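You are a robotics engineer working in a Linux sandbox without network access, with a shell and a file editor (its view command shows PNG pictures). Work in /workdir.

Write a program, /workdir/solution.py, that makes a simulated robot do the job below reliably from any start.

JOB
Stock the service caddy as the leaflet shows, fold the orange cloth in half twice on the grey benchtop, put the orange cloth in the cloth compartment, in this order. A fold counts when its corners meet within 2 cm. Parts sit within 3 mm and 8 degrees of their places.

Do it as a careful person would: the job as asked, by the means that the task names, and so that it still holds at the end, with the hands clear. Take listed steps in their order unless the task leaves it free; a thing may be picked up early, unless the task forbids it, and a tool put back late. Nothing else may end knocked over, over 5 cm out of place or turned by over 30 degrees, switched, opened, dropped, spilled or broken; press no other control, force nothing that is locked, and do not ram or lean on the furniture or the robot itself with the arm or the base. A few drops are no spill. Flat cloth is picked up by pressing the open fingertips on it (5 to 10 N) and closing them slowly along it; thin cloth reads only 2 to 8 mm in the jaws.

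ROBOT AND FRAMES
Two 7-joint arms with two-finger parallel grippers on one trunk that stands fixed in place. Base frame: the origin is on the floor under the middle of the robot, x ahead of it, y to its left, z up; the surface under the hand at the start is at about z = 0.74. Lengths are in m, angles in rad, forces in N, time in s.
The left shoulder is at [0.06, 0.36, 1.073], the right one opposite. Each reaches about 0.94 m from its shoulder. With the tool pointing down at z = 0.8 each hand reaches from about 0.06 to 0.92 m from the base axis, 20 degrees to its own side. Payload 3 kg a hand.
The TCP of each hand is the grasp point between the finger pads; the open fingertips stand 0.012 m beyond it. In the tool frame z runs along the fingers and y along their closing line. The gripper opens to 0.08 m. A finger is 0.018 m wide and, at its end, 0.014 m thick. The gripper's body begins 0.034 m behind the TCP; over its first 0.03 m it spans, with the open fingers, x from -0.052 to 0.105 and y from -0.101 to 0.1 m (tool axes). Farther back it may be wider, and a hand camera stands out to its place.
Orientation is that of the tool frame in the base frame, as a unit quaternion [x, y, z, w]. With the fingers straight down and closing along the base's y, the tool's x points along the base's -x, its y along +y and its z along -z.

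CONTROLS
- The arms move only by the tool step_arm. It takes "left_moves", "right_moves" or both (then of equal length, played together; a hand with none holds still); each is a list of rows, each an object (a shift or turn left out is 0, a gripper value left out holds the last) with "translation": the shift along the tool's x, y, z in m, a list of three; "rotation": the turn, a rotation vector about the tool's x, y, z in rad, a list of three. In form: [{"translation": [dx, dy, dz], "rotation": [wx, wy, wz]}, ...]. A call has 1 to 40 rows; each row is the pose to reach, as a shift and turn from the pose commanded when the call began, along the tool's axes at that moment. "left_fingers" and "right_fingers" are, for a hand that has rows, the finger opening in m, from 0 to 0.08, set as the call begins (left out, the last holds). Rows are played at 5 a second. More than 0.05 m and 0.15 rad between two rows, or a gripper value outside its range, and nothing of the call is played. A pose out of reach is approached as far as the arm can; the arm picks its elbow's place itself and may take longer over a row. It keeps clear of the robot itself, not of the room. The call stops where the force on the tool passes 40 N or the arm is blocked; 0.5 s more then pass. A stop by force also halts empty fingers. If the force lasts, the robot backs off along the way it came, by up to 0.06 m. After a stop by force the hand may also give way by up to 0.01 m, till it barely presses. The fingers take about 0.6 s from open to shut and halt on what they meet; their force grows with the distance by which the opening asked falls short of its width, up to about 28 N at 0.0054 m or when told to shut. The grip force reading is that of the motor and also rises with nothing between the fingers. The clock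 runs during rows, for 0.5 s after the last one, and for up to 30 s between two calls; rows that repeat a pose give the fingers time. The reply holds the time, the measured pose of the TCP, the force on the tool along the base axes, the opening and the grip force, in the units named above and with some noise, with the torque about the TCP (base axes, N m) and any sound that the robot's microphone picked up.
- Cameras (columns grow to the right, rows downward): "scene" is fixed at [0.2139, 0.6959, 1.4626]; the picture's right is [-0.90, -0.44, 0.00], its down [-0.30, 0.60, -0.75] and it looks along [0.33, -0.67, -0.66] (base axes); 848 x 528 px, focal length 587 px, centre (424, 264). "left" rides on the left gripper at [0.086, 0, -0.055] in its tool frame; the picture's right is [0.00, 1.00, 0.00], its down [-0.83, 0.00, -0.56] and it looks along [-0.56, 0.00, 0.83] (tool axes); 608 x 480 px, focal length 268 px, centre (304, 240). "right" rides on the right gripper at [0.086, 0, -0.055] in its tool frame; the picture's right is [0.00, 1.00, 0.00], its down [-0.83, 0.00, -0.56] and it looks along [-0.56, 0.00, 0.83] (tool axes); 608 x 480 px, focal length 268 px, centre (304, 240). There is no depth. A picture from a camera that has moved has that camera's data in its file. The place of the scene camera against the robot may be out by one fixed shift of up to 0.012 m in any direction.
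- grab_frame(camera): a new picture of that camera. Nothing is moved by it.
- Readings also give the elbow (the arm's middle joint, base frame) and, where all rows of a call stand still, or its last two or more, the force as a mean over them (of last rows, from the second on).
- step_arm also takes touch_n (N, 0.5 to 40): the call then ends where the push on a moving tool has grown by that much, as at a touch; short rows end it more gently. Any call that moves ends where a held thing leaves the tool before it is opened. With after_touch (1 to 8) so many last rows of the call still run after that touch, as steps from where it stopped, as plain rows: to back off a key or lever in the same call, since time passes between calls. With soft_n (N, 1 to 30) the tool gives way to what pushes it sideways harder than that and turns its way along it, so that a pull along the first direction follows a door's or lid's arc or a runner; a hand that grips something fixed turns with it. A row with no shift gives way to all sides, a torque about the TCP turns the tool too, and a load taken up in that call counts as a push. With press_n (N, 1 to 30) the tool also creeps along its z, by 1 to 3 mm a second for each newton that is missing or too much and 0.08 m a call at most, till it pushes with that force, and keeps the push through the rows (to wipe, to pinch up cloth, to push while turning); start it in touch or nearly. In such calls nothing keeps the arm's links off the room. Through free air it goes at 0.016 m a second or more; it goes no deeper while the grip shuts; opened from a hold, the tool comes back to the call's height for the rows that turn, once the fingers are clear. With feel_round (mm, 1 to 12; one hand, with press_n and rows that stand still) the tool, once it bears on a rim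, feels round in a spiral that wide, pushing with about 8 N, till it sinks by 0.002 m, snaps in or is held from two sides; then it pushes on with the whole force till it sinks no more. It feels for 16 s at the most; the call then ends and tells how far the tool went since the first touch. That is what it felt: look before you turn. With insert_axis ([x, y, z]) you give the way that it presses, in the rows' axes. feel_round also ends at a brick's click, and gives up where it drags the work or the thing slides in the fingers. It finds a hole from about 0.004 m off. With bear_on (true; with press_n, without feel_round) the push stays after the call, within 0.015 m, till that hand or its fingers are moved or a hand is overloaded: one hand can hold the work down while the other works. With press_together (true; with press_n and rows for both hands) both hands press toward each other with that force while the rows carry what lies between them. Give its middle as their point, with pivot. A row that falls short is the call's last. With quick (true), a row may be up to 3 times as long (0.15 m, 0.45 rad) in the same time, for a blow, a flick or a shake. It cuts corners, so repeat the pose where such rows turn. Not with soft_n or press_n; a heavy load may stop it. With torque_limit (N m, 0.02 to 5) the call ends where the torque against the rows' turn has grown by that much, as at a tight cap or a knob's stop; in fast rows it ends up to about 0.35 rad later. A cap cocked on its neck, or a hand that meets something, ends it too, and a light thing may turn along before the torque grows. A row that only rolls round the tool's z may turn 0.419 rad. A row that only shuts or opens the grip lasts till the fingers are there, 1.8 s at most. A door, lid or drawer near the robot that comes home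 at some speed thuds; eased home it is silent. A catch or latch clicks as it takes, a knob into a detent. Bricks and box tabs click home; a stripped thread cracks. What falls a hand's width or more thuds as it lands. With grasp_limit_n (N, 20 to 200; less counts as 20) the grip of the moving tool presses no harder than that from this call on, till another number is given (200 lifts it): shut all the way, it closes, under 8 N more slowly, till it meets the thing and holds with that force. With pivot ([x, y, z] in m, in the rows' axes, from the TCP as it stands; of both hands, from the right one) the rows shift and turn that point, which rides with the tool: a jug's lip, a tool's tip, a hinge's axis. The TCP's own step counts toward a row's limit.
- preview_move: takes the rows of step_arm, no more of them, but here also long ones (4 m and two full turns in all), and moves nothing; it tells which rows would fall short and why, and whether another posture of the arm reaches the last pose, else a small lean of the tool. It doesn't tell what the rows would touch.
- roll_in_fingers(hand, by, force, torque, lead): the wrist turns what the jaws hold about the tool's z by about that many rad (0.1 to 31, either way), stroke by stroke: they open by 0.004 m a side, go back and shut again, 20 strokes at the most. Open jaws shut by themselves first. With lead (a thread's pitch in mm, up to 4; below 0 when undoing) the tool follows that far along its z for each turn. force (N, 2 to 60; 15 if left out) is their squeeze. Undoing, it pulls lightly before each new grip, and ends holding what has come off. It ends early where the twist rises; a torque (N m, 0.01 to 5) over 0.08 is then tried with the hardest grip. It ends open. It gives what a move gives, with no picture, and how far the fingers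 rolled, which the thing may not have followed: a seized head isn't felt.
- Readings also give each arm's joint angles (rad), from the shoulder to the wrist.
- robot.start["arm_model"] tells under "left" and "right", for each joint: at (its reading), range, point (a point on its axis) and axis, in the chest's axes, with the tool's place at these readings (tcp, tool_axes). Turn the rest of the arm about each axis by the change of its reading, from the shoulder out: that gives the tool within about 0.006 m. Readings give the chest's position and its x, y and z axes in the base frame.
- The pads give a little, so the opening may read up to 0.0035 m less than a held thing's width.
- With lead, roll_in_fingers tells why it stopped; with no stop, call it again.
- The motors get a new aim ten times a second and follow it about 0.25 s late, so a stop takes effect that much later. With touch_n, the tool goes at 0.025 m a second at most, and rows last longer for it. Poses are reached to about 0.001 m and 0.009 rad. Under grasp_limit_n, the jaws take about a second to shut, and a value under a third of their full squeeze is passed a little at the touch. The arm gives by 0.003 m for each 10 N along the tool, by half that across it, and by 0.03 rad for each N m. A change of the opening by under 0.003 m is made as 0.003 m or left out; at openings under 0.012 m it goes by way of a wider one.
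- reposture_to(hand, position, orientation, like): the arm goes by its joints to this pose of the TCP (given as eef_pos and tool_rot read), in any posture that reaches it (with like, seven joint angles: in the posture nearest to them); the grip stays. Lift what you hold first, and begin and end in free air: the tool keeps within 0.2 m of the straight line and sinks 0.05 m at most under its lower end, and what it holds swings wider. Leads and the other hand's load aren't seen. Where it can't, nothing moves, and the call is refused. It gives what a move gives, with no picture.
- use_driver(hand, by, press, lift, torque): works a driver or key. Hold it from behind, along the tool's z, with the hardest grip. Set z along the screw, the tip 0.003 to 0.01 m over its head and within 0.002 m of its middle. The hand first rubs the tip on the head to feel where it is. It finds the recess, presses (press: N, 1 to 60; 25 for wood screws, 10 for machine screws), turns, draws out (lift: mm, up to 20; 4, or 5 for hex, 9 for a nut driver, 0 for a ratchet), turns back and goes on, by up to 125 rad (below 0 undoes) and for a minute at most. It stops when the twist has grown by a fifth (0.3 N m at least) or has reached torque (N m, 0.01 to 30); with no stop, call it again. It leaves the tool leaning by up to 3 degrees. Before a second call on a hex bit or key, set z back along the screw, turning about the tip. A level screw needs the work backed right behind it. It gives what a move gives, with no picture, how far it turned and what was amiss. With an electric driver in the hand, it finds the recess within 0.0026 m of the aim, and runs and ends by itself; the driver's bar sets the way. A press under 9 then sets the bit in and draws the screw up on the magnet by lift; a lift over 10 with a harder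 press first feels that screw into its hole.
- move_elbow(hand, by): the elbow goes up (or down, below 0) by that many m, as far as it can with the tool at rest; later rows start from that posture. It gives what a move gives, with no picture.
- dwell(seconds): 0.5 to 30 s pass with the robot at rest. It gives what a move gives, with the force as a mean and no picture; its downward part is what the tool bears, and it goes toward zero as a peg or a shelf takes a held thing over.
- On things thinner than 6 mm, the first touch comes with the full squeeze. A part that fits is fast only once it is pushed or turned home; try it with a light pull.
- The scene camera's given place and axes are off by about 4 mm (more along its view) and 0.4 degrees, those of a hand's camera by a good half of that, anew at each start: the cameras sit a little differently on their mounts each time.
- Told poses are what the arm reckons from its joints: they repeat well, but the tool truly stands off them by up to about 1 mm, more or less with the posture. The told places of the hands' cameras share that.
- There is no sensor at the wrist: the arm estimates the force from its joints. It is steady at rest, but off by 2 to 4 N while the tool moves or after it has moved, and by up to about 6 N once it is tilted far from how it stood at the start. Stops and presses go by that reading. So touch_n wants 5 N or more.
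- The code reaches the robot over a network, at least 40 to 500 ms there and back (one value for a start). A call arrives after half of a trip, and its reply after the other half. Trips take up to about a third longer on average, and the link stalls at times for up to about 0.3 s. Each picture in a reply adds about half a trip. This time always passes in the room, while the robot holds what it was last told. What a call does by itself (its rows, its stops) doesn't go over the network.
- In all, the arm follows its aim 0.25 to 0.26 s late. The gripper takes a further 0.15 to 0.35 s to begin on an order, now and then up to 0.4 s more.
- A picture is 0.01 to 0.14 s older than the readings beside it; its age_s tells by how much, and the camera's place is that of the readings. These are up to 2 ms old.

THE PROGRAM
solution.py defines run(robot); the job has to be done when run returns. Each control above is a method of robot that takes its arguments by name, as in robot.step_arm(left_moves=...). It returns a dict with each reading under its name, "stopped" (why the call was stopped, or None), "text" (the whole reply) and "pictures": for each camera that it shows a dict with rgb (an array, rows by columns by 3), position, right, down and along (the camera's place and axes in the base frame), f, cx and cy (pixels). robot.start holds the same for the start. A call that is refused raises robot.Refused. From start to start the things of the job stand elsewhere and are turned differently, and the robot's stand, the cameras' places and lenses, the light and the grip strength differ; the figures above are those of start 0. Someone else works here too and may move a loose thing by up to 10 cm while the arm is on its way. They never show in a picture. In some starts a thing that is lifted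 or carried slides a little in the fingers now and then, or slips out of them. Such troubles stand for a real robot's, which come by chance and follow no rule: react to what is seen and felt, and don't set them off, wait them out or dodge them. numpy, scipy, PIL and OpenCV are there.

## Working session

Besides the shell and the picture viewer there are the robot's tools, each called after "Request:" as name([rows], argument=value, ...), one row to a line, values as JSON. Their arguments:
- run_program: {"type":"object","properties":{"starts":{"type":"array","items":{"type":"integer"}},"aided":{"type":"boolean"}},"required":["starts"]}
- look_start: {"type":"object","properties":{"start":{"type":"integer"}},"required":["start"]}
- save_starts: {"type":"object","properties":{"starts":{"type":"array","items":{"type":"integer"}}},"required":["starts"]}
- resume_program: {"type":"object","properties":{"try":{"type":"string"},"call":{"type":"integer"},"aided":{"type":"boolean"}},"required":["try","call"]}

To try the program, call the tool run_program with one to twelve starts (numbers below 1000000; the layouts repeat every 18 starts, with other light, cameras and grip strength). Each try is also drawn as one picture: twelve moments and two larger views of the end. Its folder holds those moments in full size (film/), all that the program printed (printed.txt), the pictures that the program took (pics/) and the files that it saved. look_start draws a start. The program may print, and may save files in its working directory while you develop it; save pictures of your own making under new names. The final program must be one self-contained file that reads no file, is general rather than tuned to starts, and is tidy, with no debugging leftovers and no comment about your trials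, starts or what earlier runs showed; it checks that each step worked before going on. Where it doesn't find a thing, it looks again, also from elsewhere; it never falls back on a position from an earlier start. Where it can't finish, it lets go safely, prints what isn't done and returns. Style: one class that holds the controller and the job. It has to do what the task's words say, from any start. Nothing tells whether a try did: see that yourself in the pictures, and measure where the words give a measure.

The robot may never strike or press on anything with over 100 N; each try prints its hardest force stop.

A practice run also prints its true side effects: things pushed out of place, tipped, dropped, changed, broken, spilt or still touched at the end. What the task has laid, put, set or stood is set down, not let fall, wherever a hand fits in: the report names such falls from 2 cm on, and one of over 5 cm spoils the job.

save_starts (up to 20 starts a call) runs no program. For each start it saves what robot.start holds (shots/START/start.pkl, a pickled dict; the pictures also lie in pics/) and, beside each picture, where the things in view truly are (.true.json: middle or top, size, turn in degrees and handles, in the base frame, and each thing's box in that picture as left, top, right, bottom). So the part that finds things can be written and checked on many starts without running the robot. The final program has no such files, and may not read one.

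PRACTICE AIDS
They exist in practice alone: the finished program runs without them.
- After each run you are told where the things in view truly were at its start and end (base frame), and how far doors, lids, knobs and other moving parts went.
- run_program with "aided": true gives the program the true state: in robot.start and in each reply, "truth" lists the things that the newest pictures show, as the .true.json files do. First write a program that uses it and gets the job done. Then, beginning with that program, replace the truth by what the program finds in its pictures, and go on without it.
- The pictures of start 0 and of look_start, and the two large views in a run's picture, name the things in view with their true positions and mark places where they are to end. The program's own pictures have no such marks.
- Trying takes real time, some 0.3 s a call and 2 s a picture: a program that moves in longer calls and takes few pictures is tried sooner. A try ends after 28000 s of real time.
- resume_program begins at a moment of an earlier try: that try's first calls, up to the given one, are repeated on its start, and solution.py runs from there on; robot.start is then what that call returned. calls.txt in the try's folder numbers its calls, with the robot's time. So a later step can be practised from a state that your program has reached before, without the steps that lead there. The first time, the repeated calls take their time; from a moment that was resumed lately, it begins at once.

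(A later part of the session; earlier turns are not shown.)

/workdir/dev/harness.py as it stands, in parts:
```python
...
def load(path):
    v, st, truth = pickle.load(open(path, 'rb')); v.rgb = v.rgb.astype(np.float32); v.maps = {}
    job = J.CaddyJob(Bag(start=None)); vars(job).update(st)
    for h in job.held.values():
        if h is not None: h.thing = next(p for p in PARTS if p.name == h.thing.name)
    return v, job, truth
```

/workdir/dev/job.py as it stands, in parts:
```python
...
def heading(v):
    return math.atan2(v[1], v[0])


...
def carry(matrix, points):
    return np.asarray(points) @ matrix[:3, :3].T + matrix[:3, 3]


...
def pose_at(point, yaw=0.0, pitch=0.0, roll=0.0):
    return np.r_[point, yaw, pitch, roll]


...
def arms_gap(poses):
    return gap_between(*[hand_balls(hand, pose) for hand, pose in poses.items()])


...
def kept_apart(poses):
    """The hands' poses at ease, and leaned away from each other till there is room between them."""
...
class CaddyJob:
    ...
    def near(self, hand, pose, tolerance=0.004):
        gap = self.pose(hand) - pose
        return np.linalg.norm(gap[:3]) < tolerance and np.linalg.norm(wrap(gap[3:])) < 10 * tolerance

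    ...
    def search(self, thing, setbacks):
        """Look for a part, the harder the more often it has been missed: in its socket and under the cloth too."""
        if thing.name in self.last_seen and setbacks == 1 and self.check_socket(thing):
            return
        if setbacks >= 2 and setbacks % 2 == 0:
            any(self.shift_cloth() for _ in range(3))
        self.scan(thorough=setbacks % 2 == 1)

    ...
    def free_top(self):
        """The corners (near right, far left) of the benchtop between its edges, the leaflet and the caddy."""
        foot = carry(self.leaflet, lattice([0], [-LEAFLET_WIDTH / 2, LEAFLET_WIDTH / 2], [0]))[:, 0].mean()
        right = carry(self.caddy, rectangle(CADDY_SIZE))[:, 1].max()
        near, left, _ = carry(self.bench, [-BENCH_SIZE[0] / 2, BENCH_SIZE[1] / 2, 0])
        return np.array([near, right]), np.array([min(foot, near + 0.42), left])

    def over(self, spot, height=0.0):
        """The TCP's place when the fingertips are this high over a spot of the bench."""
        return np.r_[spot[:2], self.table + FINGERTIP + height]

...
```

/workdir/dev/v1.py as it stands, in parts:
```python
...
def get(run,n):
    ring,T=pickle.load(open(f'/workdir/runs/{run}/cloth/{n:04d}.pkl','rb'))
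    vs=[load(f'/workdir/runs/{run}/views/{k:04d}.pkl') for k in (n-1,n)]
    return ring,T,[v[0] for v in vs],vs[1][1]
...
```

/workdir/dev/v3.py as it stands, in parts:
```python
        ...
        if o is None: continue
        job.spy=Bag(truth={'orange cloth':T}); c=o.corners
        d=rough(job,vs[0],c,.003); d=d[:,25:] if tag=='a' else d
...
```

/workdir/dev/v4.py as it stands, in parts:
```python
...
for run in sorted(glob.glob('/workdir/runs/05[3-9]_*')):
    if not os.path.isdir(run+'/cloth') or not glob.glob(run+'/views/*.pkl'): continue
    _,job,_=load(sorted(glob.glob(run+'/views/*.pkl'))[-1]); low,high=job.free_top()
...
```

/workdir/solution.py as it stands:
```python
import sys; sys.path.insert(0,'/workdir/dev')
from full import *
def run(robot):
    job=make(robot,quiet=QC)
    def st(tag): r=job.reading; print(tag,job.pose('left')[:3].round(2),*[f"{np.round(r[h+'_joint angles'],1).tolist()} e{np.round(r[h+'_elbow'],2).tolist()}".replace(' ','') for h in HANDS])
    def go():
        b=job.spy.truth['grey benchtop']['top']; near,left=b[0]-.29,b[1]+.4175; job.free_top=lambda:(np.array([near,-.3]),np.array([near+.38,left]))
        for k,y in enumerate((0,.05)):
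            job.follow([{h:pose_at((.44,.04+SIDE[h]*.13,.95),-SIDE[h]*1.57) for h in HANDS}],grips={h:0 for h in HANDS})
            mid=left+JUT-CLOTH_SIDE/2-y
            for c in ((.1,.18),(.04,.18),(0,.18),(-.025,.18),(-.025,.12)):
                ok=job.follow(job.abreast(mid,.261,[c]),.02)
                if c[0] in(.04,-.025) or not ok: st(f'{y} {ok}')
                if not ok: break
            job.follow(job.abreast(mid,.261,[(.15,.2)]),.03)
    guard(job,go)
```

View /tmp/a.png

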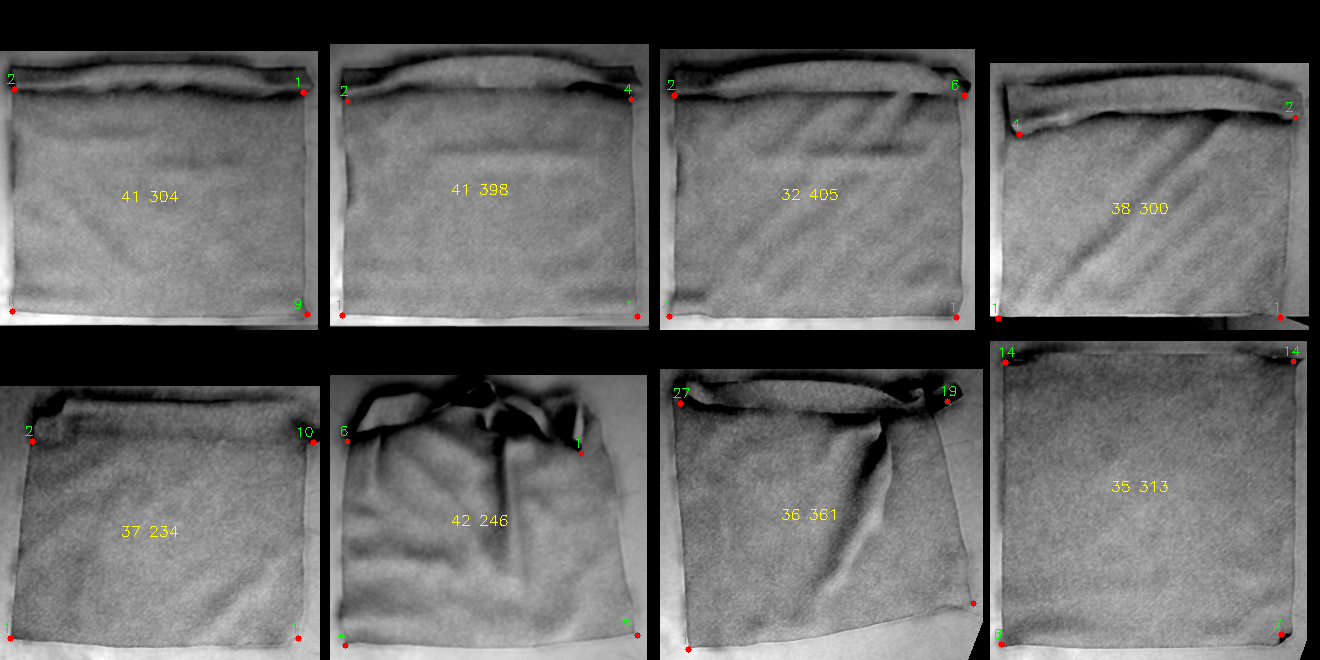

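```bash
cd /workdir/dev; cat > v6.py <<'E'
import glob,re,sys,numpy as np
for run in sorted(sum([glob.glob('/workdir/runs/'+g) for g in sys.argv[1:]],[])):
    try: L=open(run+'/log.txt').read().split('\n')
    except: continue
    mid=False
    for i,l in enumerate(L):
        if 'PLAN' in l: mid='kind=middle' in l; oc0=None; S=''
        if not mid: continue
        if 'press_n' in l and oc0 is None: oc0=np.array(eval(re.search(r'oc (\[\[.*?\]\])',l).group(1)))
        if ' pinch ' in l and 'True' in l: oc1=np.array(eval(l.split('OC ')[1]))
        if ' hang (' in l and 'True' in l:
            oc=np.array(eval(l.split('OC ')[1])); p=[np.array(eval(x)) for x in re.findall(r' [lr](\[.*?\])',L[i-1])]; w=re.findall(r' w(\S+)',L[i-1])
            o=np.argsort(oc0[:,0]); near=sorted(o[:2],key=lambda k:-oc0[k,1]); far=sorted(o[2:],key=lambda k:-oc0[k,1])
            S='%s %s w%s dy%+.0f '%(run[-11:-8]+run[-2:],l.split()[0],'/'.join(x[-2:] for x in w),1e3*(oc1-oc0)[near,1].mean())+' '.join('%s(%+.0f,%.0f)'%(t,1e3*(oc[k,0]-p[j][0]),1e3*(p[j][2]-oc[k,2])) for t,k,j in (('nL',near[0],0),('fL',far[0],0),('nR',near[1],1),('fR',far[1],1)))
        if '#F1' in l and S: print(S,l.split()[3]); S=''
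E
python3 v6.py '05[3-9]_*'
```

```text
Traceback (most recent call last):
  File "/workdir/dev/v6.py", line 9, in <module>
    if 'press_n' in l and oc0 is None: oc0=np.array(eval(re.search(r'oc (\[\[.*?\]\])',l).group(1)))
                                                         ^^^^^^^^^^^^^^^^^^^^^^^^^^^^^^^^^^^^^^
AttributeError: 'NoneType' object has no attribute 'group'
```

```bash
cd /workdir/dev; sed -i "s/if 'press_n' in l and oc0 is None/if 'press_n' in l and ' oc ' in l and oc0 is None/" v6.py; python3 v6.py '05[3-9]_*' 2>&1 | tail -40
```

```text
Traceback (most recent call last):
  File "/workdir/dev/v6.py", line 13, in <module>
    o=np.argsort(oc0[:,0]); near=sorted(o[:2],key=lambda k:-oc0[k,1]); far=sorted(o[2:],key=lambda k:-oc0[k,1])
                 ~~~^^^^^
TypeError: 'NoneType' object is not subscriptable
```

```bash
cd /workdir/dev; sed -i "s/if ' hang (' in l and 'True' in l:/if ' hang (' in l and 'True' in l and oc0 is not None:/" v6.py; python3 v6.py '05[3-9]_*' 2>&1 | tail -40
```

```text
05632 236 w25/22 dy-3 nL(-14,118) fL(+41,41) nR(-12,122) fR(-8,1) [[154,-20,28],[135,6,4]]
05632 292 w03/18 dy-2 nL(-24,136) fL(+9,16) nR(+14,120) fR(+48,7) [[158,-21,25],[178,3,9]]
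05632 321 w18/02 dy-7 nL(+3,114) fL(+95,94) nR(-76,140) fR(+68,87) [[126,-72,8],[88,-13,0]]
05632 351 w22/18 dy+4 nL(-22,109) fL(+55,121) nR(-59,130) fR(+21,96) [[58,-15,6],[-84,13,0]]
05632 413 w03/02 dy-3 nL(-6,120) fL(+62,101) nR(+2,108) fR(+83,121) [[-56,1,12],[-24,-2,0]]
05635 321 w19/15 dy+6 nL(-45,119) fL(+70,94) nR(-18,123) fR(+30,124) [[-84,8,7],[-37,2,7]]
05636 340 w23/23 dy+6 nL(+32,129) fL(+35,113) nR(-45,184) fR(-0,13) [[-5,-67,88],[248,-111,33]]
05636 369 w23/23 dy+5 nL(-9,143) fL(+15,138) nR(+1,144) fR(+7,136) [[0,4,2],[-4,7,1]]
05637 242 w23/02 dy+3 nL(-2,143) fL(+26,139) nR(+2,137) fR(+18,137) [[-1,-5,2],[-2,14,1]]
05637 370 w23/23 dy+1 nL(+12,142) fL(+20,145) nR(+5,143) fR(+6,138) [[2,-1,6],[2,-3,1]]
05638 308 w18/07 dy+13 nL(+10,112) fL(+40,118) nR(-17,141) fR(+47,149) [[-44,15,1],[1,9,1]]
05638 423 w29/18 dy+7 nL(-7,100) fL(+1,-2) nR(-19,111) fR(+37,33) [[137,2,27],[176,4,3]]
05639 269 w02/02 dy+2 nL(-2,145) fL(+19,137) nR(+19,143) fR(+21,139) [[1,-5,11],[-4,-4,1]]
05639 402 w23/23 dy+2 nL(-15,143) fL(+21,129) nR(+11,140) fR(+26,138) [[0,14,7],[3,13,1]]
05640 208 w21/21 dy+4 nL(-10,141) fL(-8,144) nR(-9,141) fR(+11,116) [[2,0,4],[-20,-3,5]]
05640 290 w15/21 dy+4 nL(+7,154) fL(+46,114) nR(-11,140) fR(+8,141) [[-31,-23,21],[1,-31,4]]
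05640 385 w21/21 dy+4 nL(-23,141) fL(+3,124) nR(-14,142) fR(+25,134) [[-18,-6,32],[4,16,0]]
05641 222 w19/19 dy-2 nL(+1,116) fL(+67,103) nR(-8,114) fR(-5,-5) [[69,-62,22],[131,-2,23]]
05641 251 w15/15 dy+11 nL(-22,126) fL(+82,101) nR(-66,110) fR(+38,120) [[-77,-13,17],[-42,-24,1]]
05641 312 w15/15 dy-1 nL(-10,120) fL(+85,105) nR(-36,137) fR(+51,106) [[-53,5,2],[-63,0,6]]
05641 406 w19/19 dy+0 nL(-7,115) fL(+45,115) nR(-2,103) fR(+51,145) [[-37,-3,9],[-3,12,0]]
05641 435 w19/15 dy+15 nL(-36,101) fL(+63,116) nR(+0,160) fR(+51,112) [[43,-6,8],[-67,9,3]]
05642 254 w02/24 dy+2 nL(+12,138) fL(+54,122) nR(+5,143) fR(+31,138) [[-6,-2,17],[-2,-4,1]]
```

```bash
cd /workdir/dev; cat > v7.py <<'E'
from v1 import *
for run in sorted(glob.glob('/workdir/runs/056_*')):
    _,job,T=load(sorted(glob.glob(run+'/views/*.pkl'))[-1]); low,high=job.free_top(); c=T['orange cloth']
    mid=high[1]+JUT-CLOTH_SIDE/2; o=[]
    for d,h in ((.1,.18),(-.025,.1),(.2,.008)):
        p=kept_apart({k:pose_at(job.over((low[0]+d,mid+SIDE[k]*.13),h),0) for k in HANDS}); o.append(str([p[k][4:].round(2).tolist() for k in HANDS]).replace(' ',''))
    print(run[-2:],'near %.3f left %.3f'%(low[0],high[1]),*o)
print(c)
E
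python3 v7.py; python3 - <<'E'
import json,glob
for s in range(0,18):
    for f in sorted(glob.glob(f'/workdir/shots/{s}/pics/*scene*.true.json'))[:1]:
        d=json.load(open(f)); d=d if isinstance(d,list) else d.get('things',d)
        print(s,[{k:v for k,v in t.items() if k not in('box','corners','own_corners','centre','name')} for t in d if 'cloth' in t['name'] and 'orange' in t['name']])
E
```

```text
31 near 0.395 left 0.343 [[-0.0,0.0],[-0.0,0.0]] [[-0.1,0.0],[-0.0,0.0]] [[-0.0,0.0],[-0.0,0.0]]
32 near 0.253 left 0.242 [[-0.09,0.04],[-0.0,0.0]] [[-0.64,0.37],[-0.0,0.15]] [[-0.0,0.0],[-0.0,0.0]]
33 near 0.243 left 0.341 [[-0.25,0.01],[-0.0,0.0]] [[-0.0,0.0],[-0.0,0.0]] [[-0.0,0.0],[-0.0,0.0]]
34 near 0.403 left 0.344 [[-0.0,0.0],[-0.0,0.0]] [[-0.1,0.0],[-0.0,0.0]] [[-0.0,0.0],[-0.0,0.0]]
35 near 0.400 left 0.343 [[-0.0,0.0],[-0.0,0.0]] [[-0.1,0.0],[-0.0,0.0]] [[-0.0,0.0],[-0.0,0.0]]
36 near 0.351 left 0.344 [[-0.0,0.0],[-0.0,0.0]] [[-0.35,0.01],[-0.0,0.0]] [[-0.0,0.0],[-0.0,0.0]]
37 near 0.400 left 0.342 [[-0.0,0.0],[-0.0,0.0]] [[-0.1,0.0],[-0.0,0.0]] [[-0.0,0.0],[-0.0,0.0]]
38 near 0.252 left 0.293 [[-0.2,0.04],[-0.0,0.0]] [[-0.78,0.37],[-0.0,0.0]] [[-0.0,0.0],[-0.0,0.0]]
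39 near 0.298 left 0.293 [[-0.0,0.0],[-0.0,0.0]] [[-0.57,0.18],[-0.0,0.0]] [[-0.0,0.0],[-0.0,0.0]]
40 near 0.252 left 0.292 [[-0.2,0.04],[-0.0,0.0]] [[-0.78,0.38],[-0.0,0.0]] [[-0.0,0.0],[-0.0,0.0]]
41 near 0.251 left 0.295 [[-0.2,0.04],[-0.0,0.0]] [[-0.79,0.36],[-0.0,0.0]] [[-0.0,0.0],[-0.0,0.0]]
42 near 0.347 left 0.293 [[-0.0,0.0],[-0.0,0.0]] [[-0.34,0.08],[-0.0,0.0]] [[-0.0,0.0],[-0.0,0.0]]
{'name': 'orange cloth', 'centre': [0.564, -0.005, 0.744], 'corners': [[0.402, 0.107, 0.741], [0.448, -0.123, 0.745], [0.701, -0.101, 0.752], [0.652, 0.124, 0.742]], 'top_z': 0.766, 'own_corners': [[0.686, -0.098, 0.741], [0.488, -0.114, 0.741], [0.402, 0.107, 0.741], [0.652, 0.096, 0.75]], 'lies_open': 0.79}
0 [{'top_z': 0.796, 'lies_open': 0.22}]
1 [{'top_z': 0.796, 'lies_open': 0.24}]
2 [{'top_z': 0.801, 'lies_open': 0.23}]
3 [{'top_z': 0.803, 'lies_open': 0.24}]
4 [{'top_z': 0.798, 'lies_open': 0.25}]
5 [{'top_z': 0.822, 'lies_open': 0.21}]
6 [{'top_z': 0.803, 'lies_open': 0.22}]
7 [{'top_z': 0.793, 'lies_open': 0.23}]
8 [{'top_z': 0.791, 'lies_open': 0.29}]
9 [{'top_z': 0.793, 'lies_open': 0.23}]
10 [{'top_z': 0.824, 'lies_open': 0.21}]
11 [{'top_z': 0.801, 'lies_open': 0.23}]
12 [{'top_z': 0.803, 'lies_open': 0.24}]
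13 [{'top_z': 0.789, 'lies_open': 0.32}]
14 [{'top_z': 0.797, 'lies_open': 0.21}]
15 [{'top_z': 0.787, 'lies_open': 0.24}]
16 [{'top_z': 0.789, 'lies_open': 0.26}]
17 [{'top_z': 0.786, 'lies_open': 0.31}]
```

```bash
cd /workdir/runs; for s in 31 32 33 35 36 37 38 39 40 41 42; do echo -n "$s: "; grep "press_n" 056_start$s/log.txt | grep "fingers': 0.0}" | sed 's/.* w\(0.00[0-9]*\) .*/\1/' | sort | uniq -c | sort -rn | head -4 | awk '{printf "%s x%s, ",$2,$1}'; grep "#s" 056_start$s/log.txt | awk '{printf "%s ",$3}'; echo; done; grep -h "^ *32[01] " 056_start35/log.txt | grep "OC" | sed 's/.*OC//'; grep -h "^ *31[12] " 056_start41/log.txt | grep "OC\| 2.r" | cut -c1-130; grep -h "^ *31[12] " 056_start41/log.txt | grep "OC" | sed 's/.*OC//'; ls 056_start35 056_start35/film
```

```text
31: 0.0034 x4, 0.004 x3, 0.0023 x3, 0.0038 x2, #s281 #s233 #s305 #s221 #s233 #s314 #s253 #s324 
32: 0.002 x8, 0.0022 x7, 0.0018 x5, 0.0025 x3, #s281 #s281 #s222 #s214 #s247 #s228 #s248 #s232 #s258 #s241 
33: 0.0024 x15, 0.0032 x3, 0.0028 x3, 0.008 x1, #s318 #s233 #s365 #s292 #s258 #s265 #s217 #s292 #s378 #s198 
35: 0.0019 x15, 0.0022 x11, 0.007 x1, 0.003 x1, #s274 #s237 #s259 #s258 #s259 #s257 #s379 #s380 #s256 #s237 #s378 #s225 
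36: 0.0021 x6, 0.0023 x4, 0.0029 x3, 0.0026 x3, #s269 #s193 #s179 #s199 #s242 #s334 #s240 #s211 
37: 0.0032 x4, 0.0023 x4, 0.002 x3, 0.0031 x2, #s322 #s241 #s190 #s225 #s170 
38: 0.0025 x7, 0.0022 x7, 0.0018 x5, 0.0032 x3, #s321 #s306 #s248 #s326 #s223 #s259 #s200 #s379 #s233 #s257 #s258 #s221 
39: 0.0023 x4, 0.0029 x3, 0.0022 x3, 0.0025 x2, #s380 #s233 #s258 #s314 #s294 #s260 #s257 
40: 0.0024 x11, 0.0021 x7, 0.003 x2, 0.0027 x2, #s249 #s378 #s231 #s253 #s212 #s259 #s259 
41: 0.0019 x15, 0.0023 x10, 0.0015 x5, 0.0042 x1, #s347 #s216 #s246 #s247 #s259 #s238 #s258 #s258 #s239 
42: 0.0024 x9, 0.0016 x6, 0.002 x3, 0.0044 x2, #s233 #s169 #s210 #s237 #s289 #s206 #s354 #s213 
 [[0.707, -0.109, 0.754], [0.443, -0.1, 0.747], [0.435, 0.181, 0.747], [0.698, 0.181, 0.754]] 
 [[0.531, 0.085, 0.804], [0.483, 0.09, 0.805], [0.454, 0.366, 0.812], [0.57, 0.357, 0.838]] 
 311  715.8 pinch {left:[0.4112, 0.1311, 0.7524, -0.0105, -0.0, 0.0], right:[0.4095, -0.1329, 0.7524, -0.0105, -0.0, 0.0]} 0.0400 
 312  721.6   . 25r l[0.3509, 0.3014, 0.9309] w0.0015 F[0.9, -1.5, -1.0] r[0.3506, 0.0405, 0.9302] w0.0015 F[-0.5, -1.0, -0.5]   
 312  721.6 hang (left, right) [0.4104, -0.0009] [0.3507, 0.171] 0.1800 -> True OC [[0.436, 0.304, 0.826], [0.402, 0.025, 0.824], 
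 [[0.483, 0.146, 0.742], [0.474, -0.143, 0.742], [0.275, -0.149, 0.747], [0.271, 0.146, 0.741]] 
 [[0.436, 0.304, 0.826], [0.402, 0.025, 0.824], [0.315, 0.029, 0.793], [0.341, 0.319, 0.811]] 
056_start35:
calls.txt
cloth
film
film.png
log.txt
pics
printed.txt
solution.py
views

056_start35/film:
00_0s.png
01_41s.png
02_82s.png
03_118s.png
04_173s.png
05_246s.png
06_347s.png
07_487s.png
08_675s.png
09_793s.png
10_944s.png
11_1053s.png
```

```bash
cd /workdir/runs; grep -h "^ *313 .*PLAN" 056_start35/log.txt | sed 's/.*holds=//'; for s in 32 35 36 37 38 39 40 41 42; do echo -n "$s: "; awk '/PLAN/{k=substr($0,index($0,"kind=")+5,1)} / pinch \{left.*right/{if(k=="m"||k=="h"){gsub(/[][,]/," ");printf "%s(%.1f,%.1f) ",k,$8,$15}}' 056_start$s/log.txt; echo; done; grep -n "def pinch_options" -A14 056_start35/solution.py | head -3; grep -n "across" 056_start35/solution.py | head
```

```text
(([0.5725, 0.1586], -0.0052), ([0.5711, -0.105], -0.0052)) hands=(left, right)}
32: m(0.2,0.2) m(-0.1,-0.1) m(-0.1,-0.1) h(-1.6,1.6) m(-0.1,-0.1) m(0.1,0.1) h(-1.5,1.6) m(0.0,0.0) h(-1.5,1.6) 
35: m(0.1,0.1) h(-1.5,1.7) h(-1.6,1.6) m(-0.0,-0.0) h(-1.6,1.5) m(-0.0,-0.0) m(-0.1,-0.1) 
36: m(-1.2,1.9) m(-1.4,1.7) 
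37: m(-1.6,1.6) m(-1.6,1.6) 
38: h(-1.7,1.4) m(0.0,0.0) h(-1.4,1.7) m(0.0,0.0) h(-1.6,1.6) m(-0.0,-0.0) 
39: h(-1.2,2.0) m(-1.5,1.6) h(-1.2,1.9) m(-1.6,1.6) 
40: m(-1.3,1.8) m(-1.6,1.5) h(-1.9,1.3) m(-1.6,1.6) 
41: m(0.3,0.3) h(-1.6,1.6) m(0.0,0.0) h(-1.6,1.6) m(-0.1,-0.1) h(-1.7,1.5) m(-0.0,-0.0) h(-1.6,1.6) m(-0.0,-0.0) h(-1.6,1.5) m(-0.0,-0.0) h(-1.7,1.5) m(0.0,0.0) h(-1.6,1.6) m(-0.0,-0.0) 
42: m(-1.5,1.6) 
3:def run(robot): full(robot,1050,True,**[dict(),dict(hard=9.5),dict(across=1)][start_no()%3])
```

```bash
cd /workdir/dev; cat > v7.py <<'E'
from v1 import *
for run in sorted(glob.glob('/workdir/runs/056_*')):
    fs=sorted(glob.glob(run+'/views/*.pkl')); o=[]
    for f in (fs[8],fs[-1]):
        _,job,T=load(f); low,high=job.free_top(); o.append('%.4f %.4f yaw %.4f'%(low[0],high[1],heading(job.bench[:2,0])))
    print(run[-2:],*o,[ (k,v.get('centre')) for k,v in T.items() if 'bench' in k], 'caddy rel',carry(np.linalg.inv(job.bench),job.caddy[:3,3]).round(4)[:2],'%.4f'%heading(job.caddy[:2,0]))
_,job,T=load(sorted(glob.glob('/workdir/runs/056_start33/views/*.pkl'))[-1]); low,high=job.free_top(); mid=high[1]+JUT-CLOTH_SIDE/2
for d,h in COMB_DOUBLED[:5]:
    p=kept_apart({k:pose_at(job.over((low[0]+d,mid+SIDE[k]*.13),h),-SIDE[k]*1.57) for k in HANDS}); print(d,h,[p[k].round(2).tolist() for k in HANDS],arms_gap(p).round(3))
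E
python3 v7.py
```

```text
31 0.3960 0.3448 yaw 0.0044 0.3952 0.3435 yaw 0.0062 [('grey benchtop', None)] caddy rel [-0.0851 -0.2797] 0.0005
32 0.2519 0.2397 yaw -0.0010 0.2525 0.2415 yaw -0.0013 [('grey benchtop', None)] caddy rel [-0.0837 -0.2913] -0.0326
33 0.2438 0.3411 yaw -0.0003 0.2434 0.3414 yaw 0.0008 [('grey benchtop', None)] caddy rel [-0.079  -0.2777] -0.0023
34 0.4035 0.3441 yaw -0.0049 0.4035 0.3441 yaw -0.0049 [('grey benchtop', None)] caddy rel [-0.0849 -0.2783] -0.0040
35 0.3994 0.3384 yaw 0.0006 0.3997 0.3426 yaw -0.0001 [('grey benchtop', None)] caddy rel [-0.0851 -0.2774] 0.0018
36 0.3498 0.3457 yaw -0.0020 0.3512 0.3436 yaw -0.0014 [('grey benchtop', None)] caddy rel [-0.0857 -0.2788] 0.0020
37 0.4032 0.3385 yaw -0.0031 0.4002 0.3425 yaw -0.0000 [('grey benchtop', None)] caddy rel [-0.0856 -0.278 ] 0.0010
38 0.2485 0.2925 yaw 0.0015 0.2518 0.2933 yaw -0.0006 [('grey benchtop', None)] caddy rel [-0.086  -0.2807] -0.0023
39 0.2982 0.2936 yaw -0.0005 0.2980 0.2930 yaw -0.0002 [('grey benchtop', None)] caddy rel [-0.0833 -0.2782] 0.0006
40 0.2520 0.2948 yaw -0.0006 0.2517 0.2918 yaw 0.0001 [('grey benchtop', None)] caddy rel [-0.086  -0.2786] 0.0004
41 0.2514 0.2952 yaw -0.0018 0.2507 0.2945 yaw 0.0016 [('grey benchtop', None)] caddy rel [-0.0866 -0.2795] 0.0013
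42 0.3491 0.2932 yaw 0.0043 0.3469 0.2933 yaw 0.0081 [('grey benchtop', None)] caddy rel [-0.0878 -0.2799] 0.0060
0.1 0.18 [[0.34, 0.35, 0.93, -1.57, -0.01, -0.25], [0.34, 0.09, 0.93, 1.57, -0.0, 0.0]] 0.071
-0.025 0.18 [[0.22, 0.35, 0.93, -1.57, -0.0, 0.0], [0.22, 0.09, 0.93, 1.57, -0.0, 0.0]] 0.093
-0.025 0.1 [[0.22, 0.35, 0.85, -1.57, -0.0, 0.0], [0.22, 0.09, 0.85, 1.57, -0.0, 0.0]] 0.093
0 0.08 [[0.24, 0.35, 0.83, -1.59, -0.05, -0.8], [0.24, 0.09, 0.83, 1.57, -0.0, 0.0]] 0.077
0.04 0.06 [[0.28, 0.35, 0.81, -1.58, -0.03, -0.55], [0.28, 0.09, 0.81, 1.57, -0.0, 0.0]] 0.066
```

```bash
cd /workdir/runs; grep -H "#F1\|#F2\|#STOWED" 05[3-9]_*/log.txt 060_*/log.txt | grep -v "start3[258]\|start41" | sed 's/_start/ /; s/\/log.txt: */ /' | awk '{$4="";print}' | cut -c1-150
```

```text
054 22 20  #F1 [[2,7,3],[0,6,3]] e0,2,0,-15 l1,5,4,1 c1,2,2,4
054 22 37  #F2 [[3,-17,0],[1,3,2],[3,-7,5]] d20/20 e2,14,1,8 l1,2,5,2 c1,2,1,1
055 22 20  #F1 [[6,14,1],[-15,17,0]] e2,10,-5,-4 l2,3,15,3 c1,6,1,1
055 22 39  #F2 [[-16,15,0],[-16,6,0],[-21,27,9]] d34/35 e5,8,3,4 l5,5,10,4 c2,2,1,1
056 36 346  #F1 [[-5,-67,88],[248,-111,33]] none
056 36 375  #F1 [[0,4,2],[-4,7,1]] e0,1,-2,-14 l1,6,5,1 c3,3,1,5
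056 36 390  #F2 [[4,-4,0],[9,-9,4],[11,1,18]] d13/21 e2,5,2,1 l2,2,6,4 c1,1,1,1
056 37 248  #F1 [[-1,-5,2],[-2,14,1]] e2,8,-2,-4 l1,12,8,5 c3,4,1,3
056 37 265  #F2 [[2,6,1],[-3,-3,7],[-3,8,7]] d11/12 e4,7,-3,2 l4,3,4,2 c1,1,0,1
056 37 282  #STOWED True [[0,-2,1],[5,1,5],[-4,-1,6]] d9/9 out -6
056 37 376  #F1 [[2,-1,6],[2,-3,1]] e2,-7,0,-1 l1,6,7,3 c3,3,1,4
056 37 393  #F2 [[1,-4,0],[6,2,0],[0,6,5]] d10/11 e6,-1,0,-0 l2,5,4,3 c1,1,1,1
056 37 410  #STOWED True [[4,1,0],[0,1,1],[17,16,5]] d23/24 out -20
056 39 275  #F1 [[1,-5,11],[-4,-4,1]] e0,-4,-0,-2 l2,3,1,2 c2,2,2,2
056 39 292  #F2 [[-3,-4,1],[-1,6,2],[3,2,16]] d10/17 e6,5,-2,-3 l2,2,2,1 c1,1,1,1
056 39 309  #STOWED True [[-5,1,5],[4,1,6],[9,3,19]] d14/21 out -11
056 39 408  #F1 [[0,14,7],[3,13,1]] e1,-1,-1,-14 l2,4,3,1 c3,2,1,2
056 39 425  #F2 [[4,10,1],[4,-4,2],[9,13,20]] d18/25 e1,8,-1,-1 l3,1,2,0 c1,2,1,1
056 39 442  #STOWED True [[0,-3,1],[-2,-1,2],[10,-6,15]] d13/19 out -9
056 40 214  #F1 [[2,0,4],[-20,-3,5]] e1,-4,-3,-5 l2,6,4,4 c3,2,2,4
056 40 231  #F2 [[-18,7,3],[-23,0,4],[-24,8,6]] d25/26 e-0,-4,4,-4 l1,2,4,5 c2,1,1,1
056 40 296  #F1 [[-31,-23,21],[1,-31,4]] e4,4,-4,-10 l4,10,3,3 c7,4,1,5
056 40 391  #F1 [[-18,-6,32],[4,16,0]] e-2,-10,-1,-4 l3,1,3,5 c2,2,1,3
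056 40 406  #F2 [[3,19,0],[-5,22,0],[16,5,21]] d27/34 e4,6,-1,5 l4,4,5,2 c1,1,1,1
056 42 260  #F1 [[-6,-2,17],[-2,-4,1]] e-6,-0,2,-4 l3,5,5,4 c4,2,1,2
056 42 277  #F2 [[1,-8,1],[-7,7,2],[1,1,9]] d17/17 e6,-0,2,4 l5,4,8,1 c1,1,1,2
056 42 294  #STOWED False [[-8,-3,0],[3,6,0],[5,12,3]] d20/20 out -14
```

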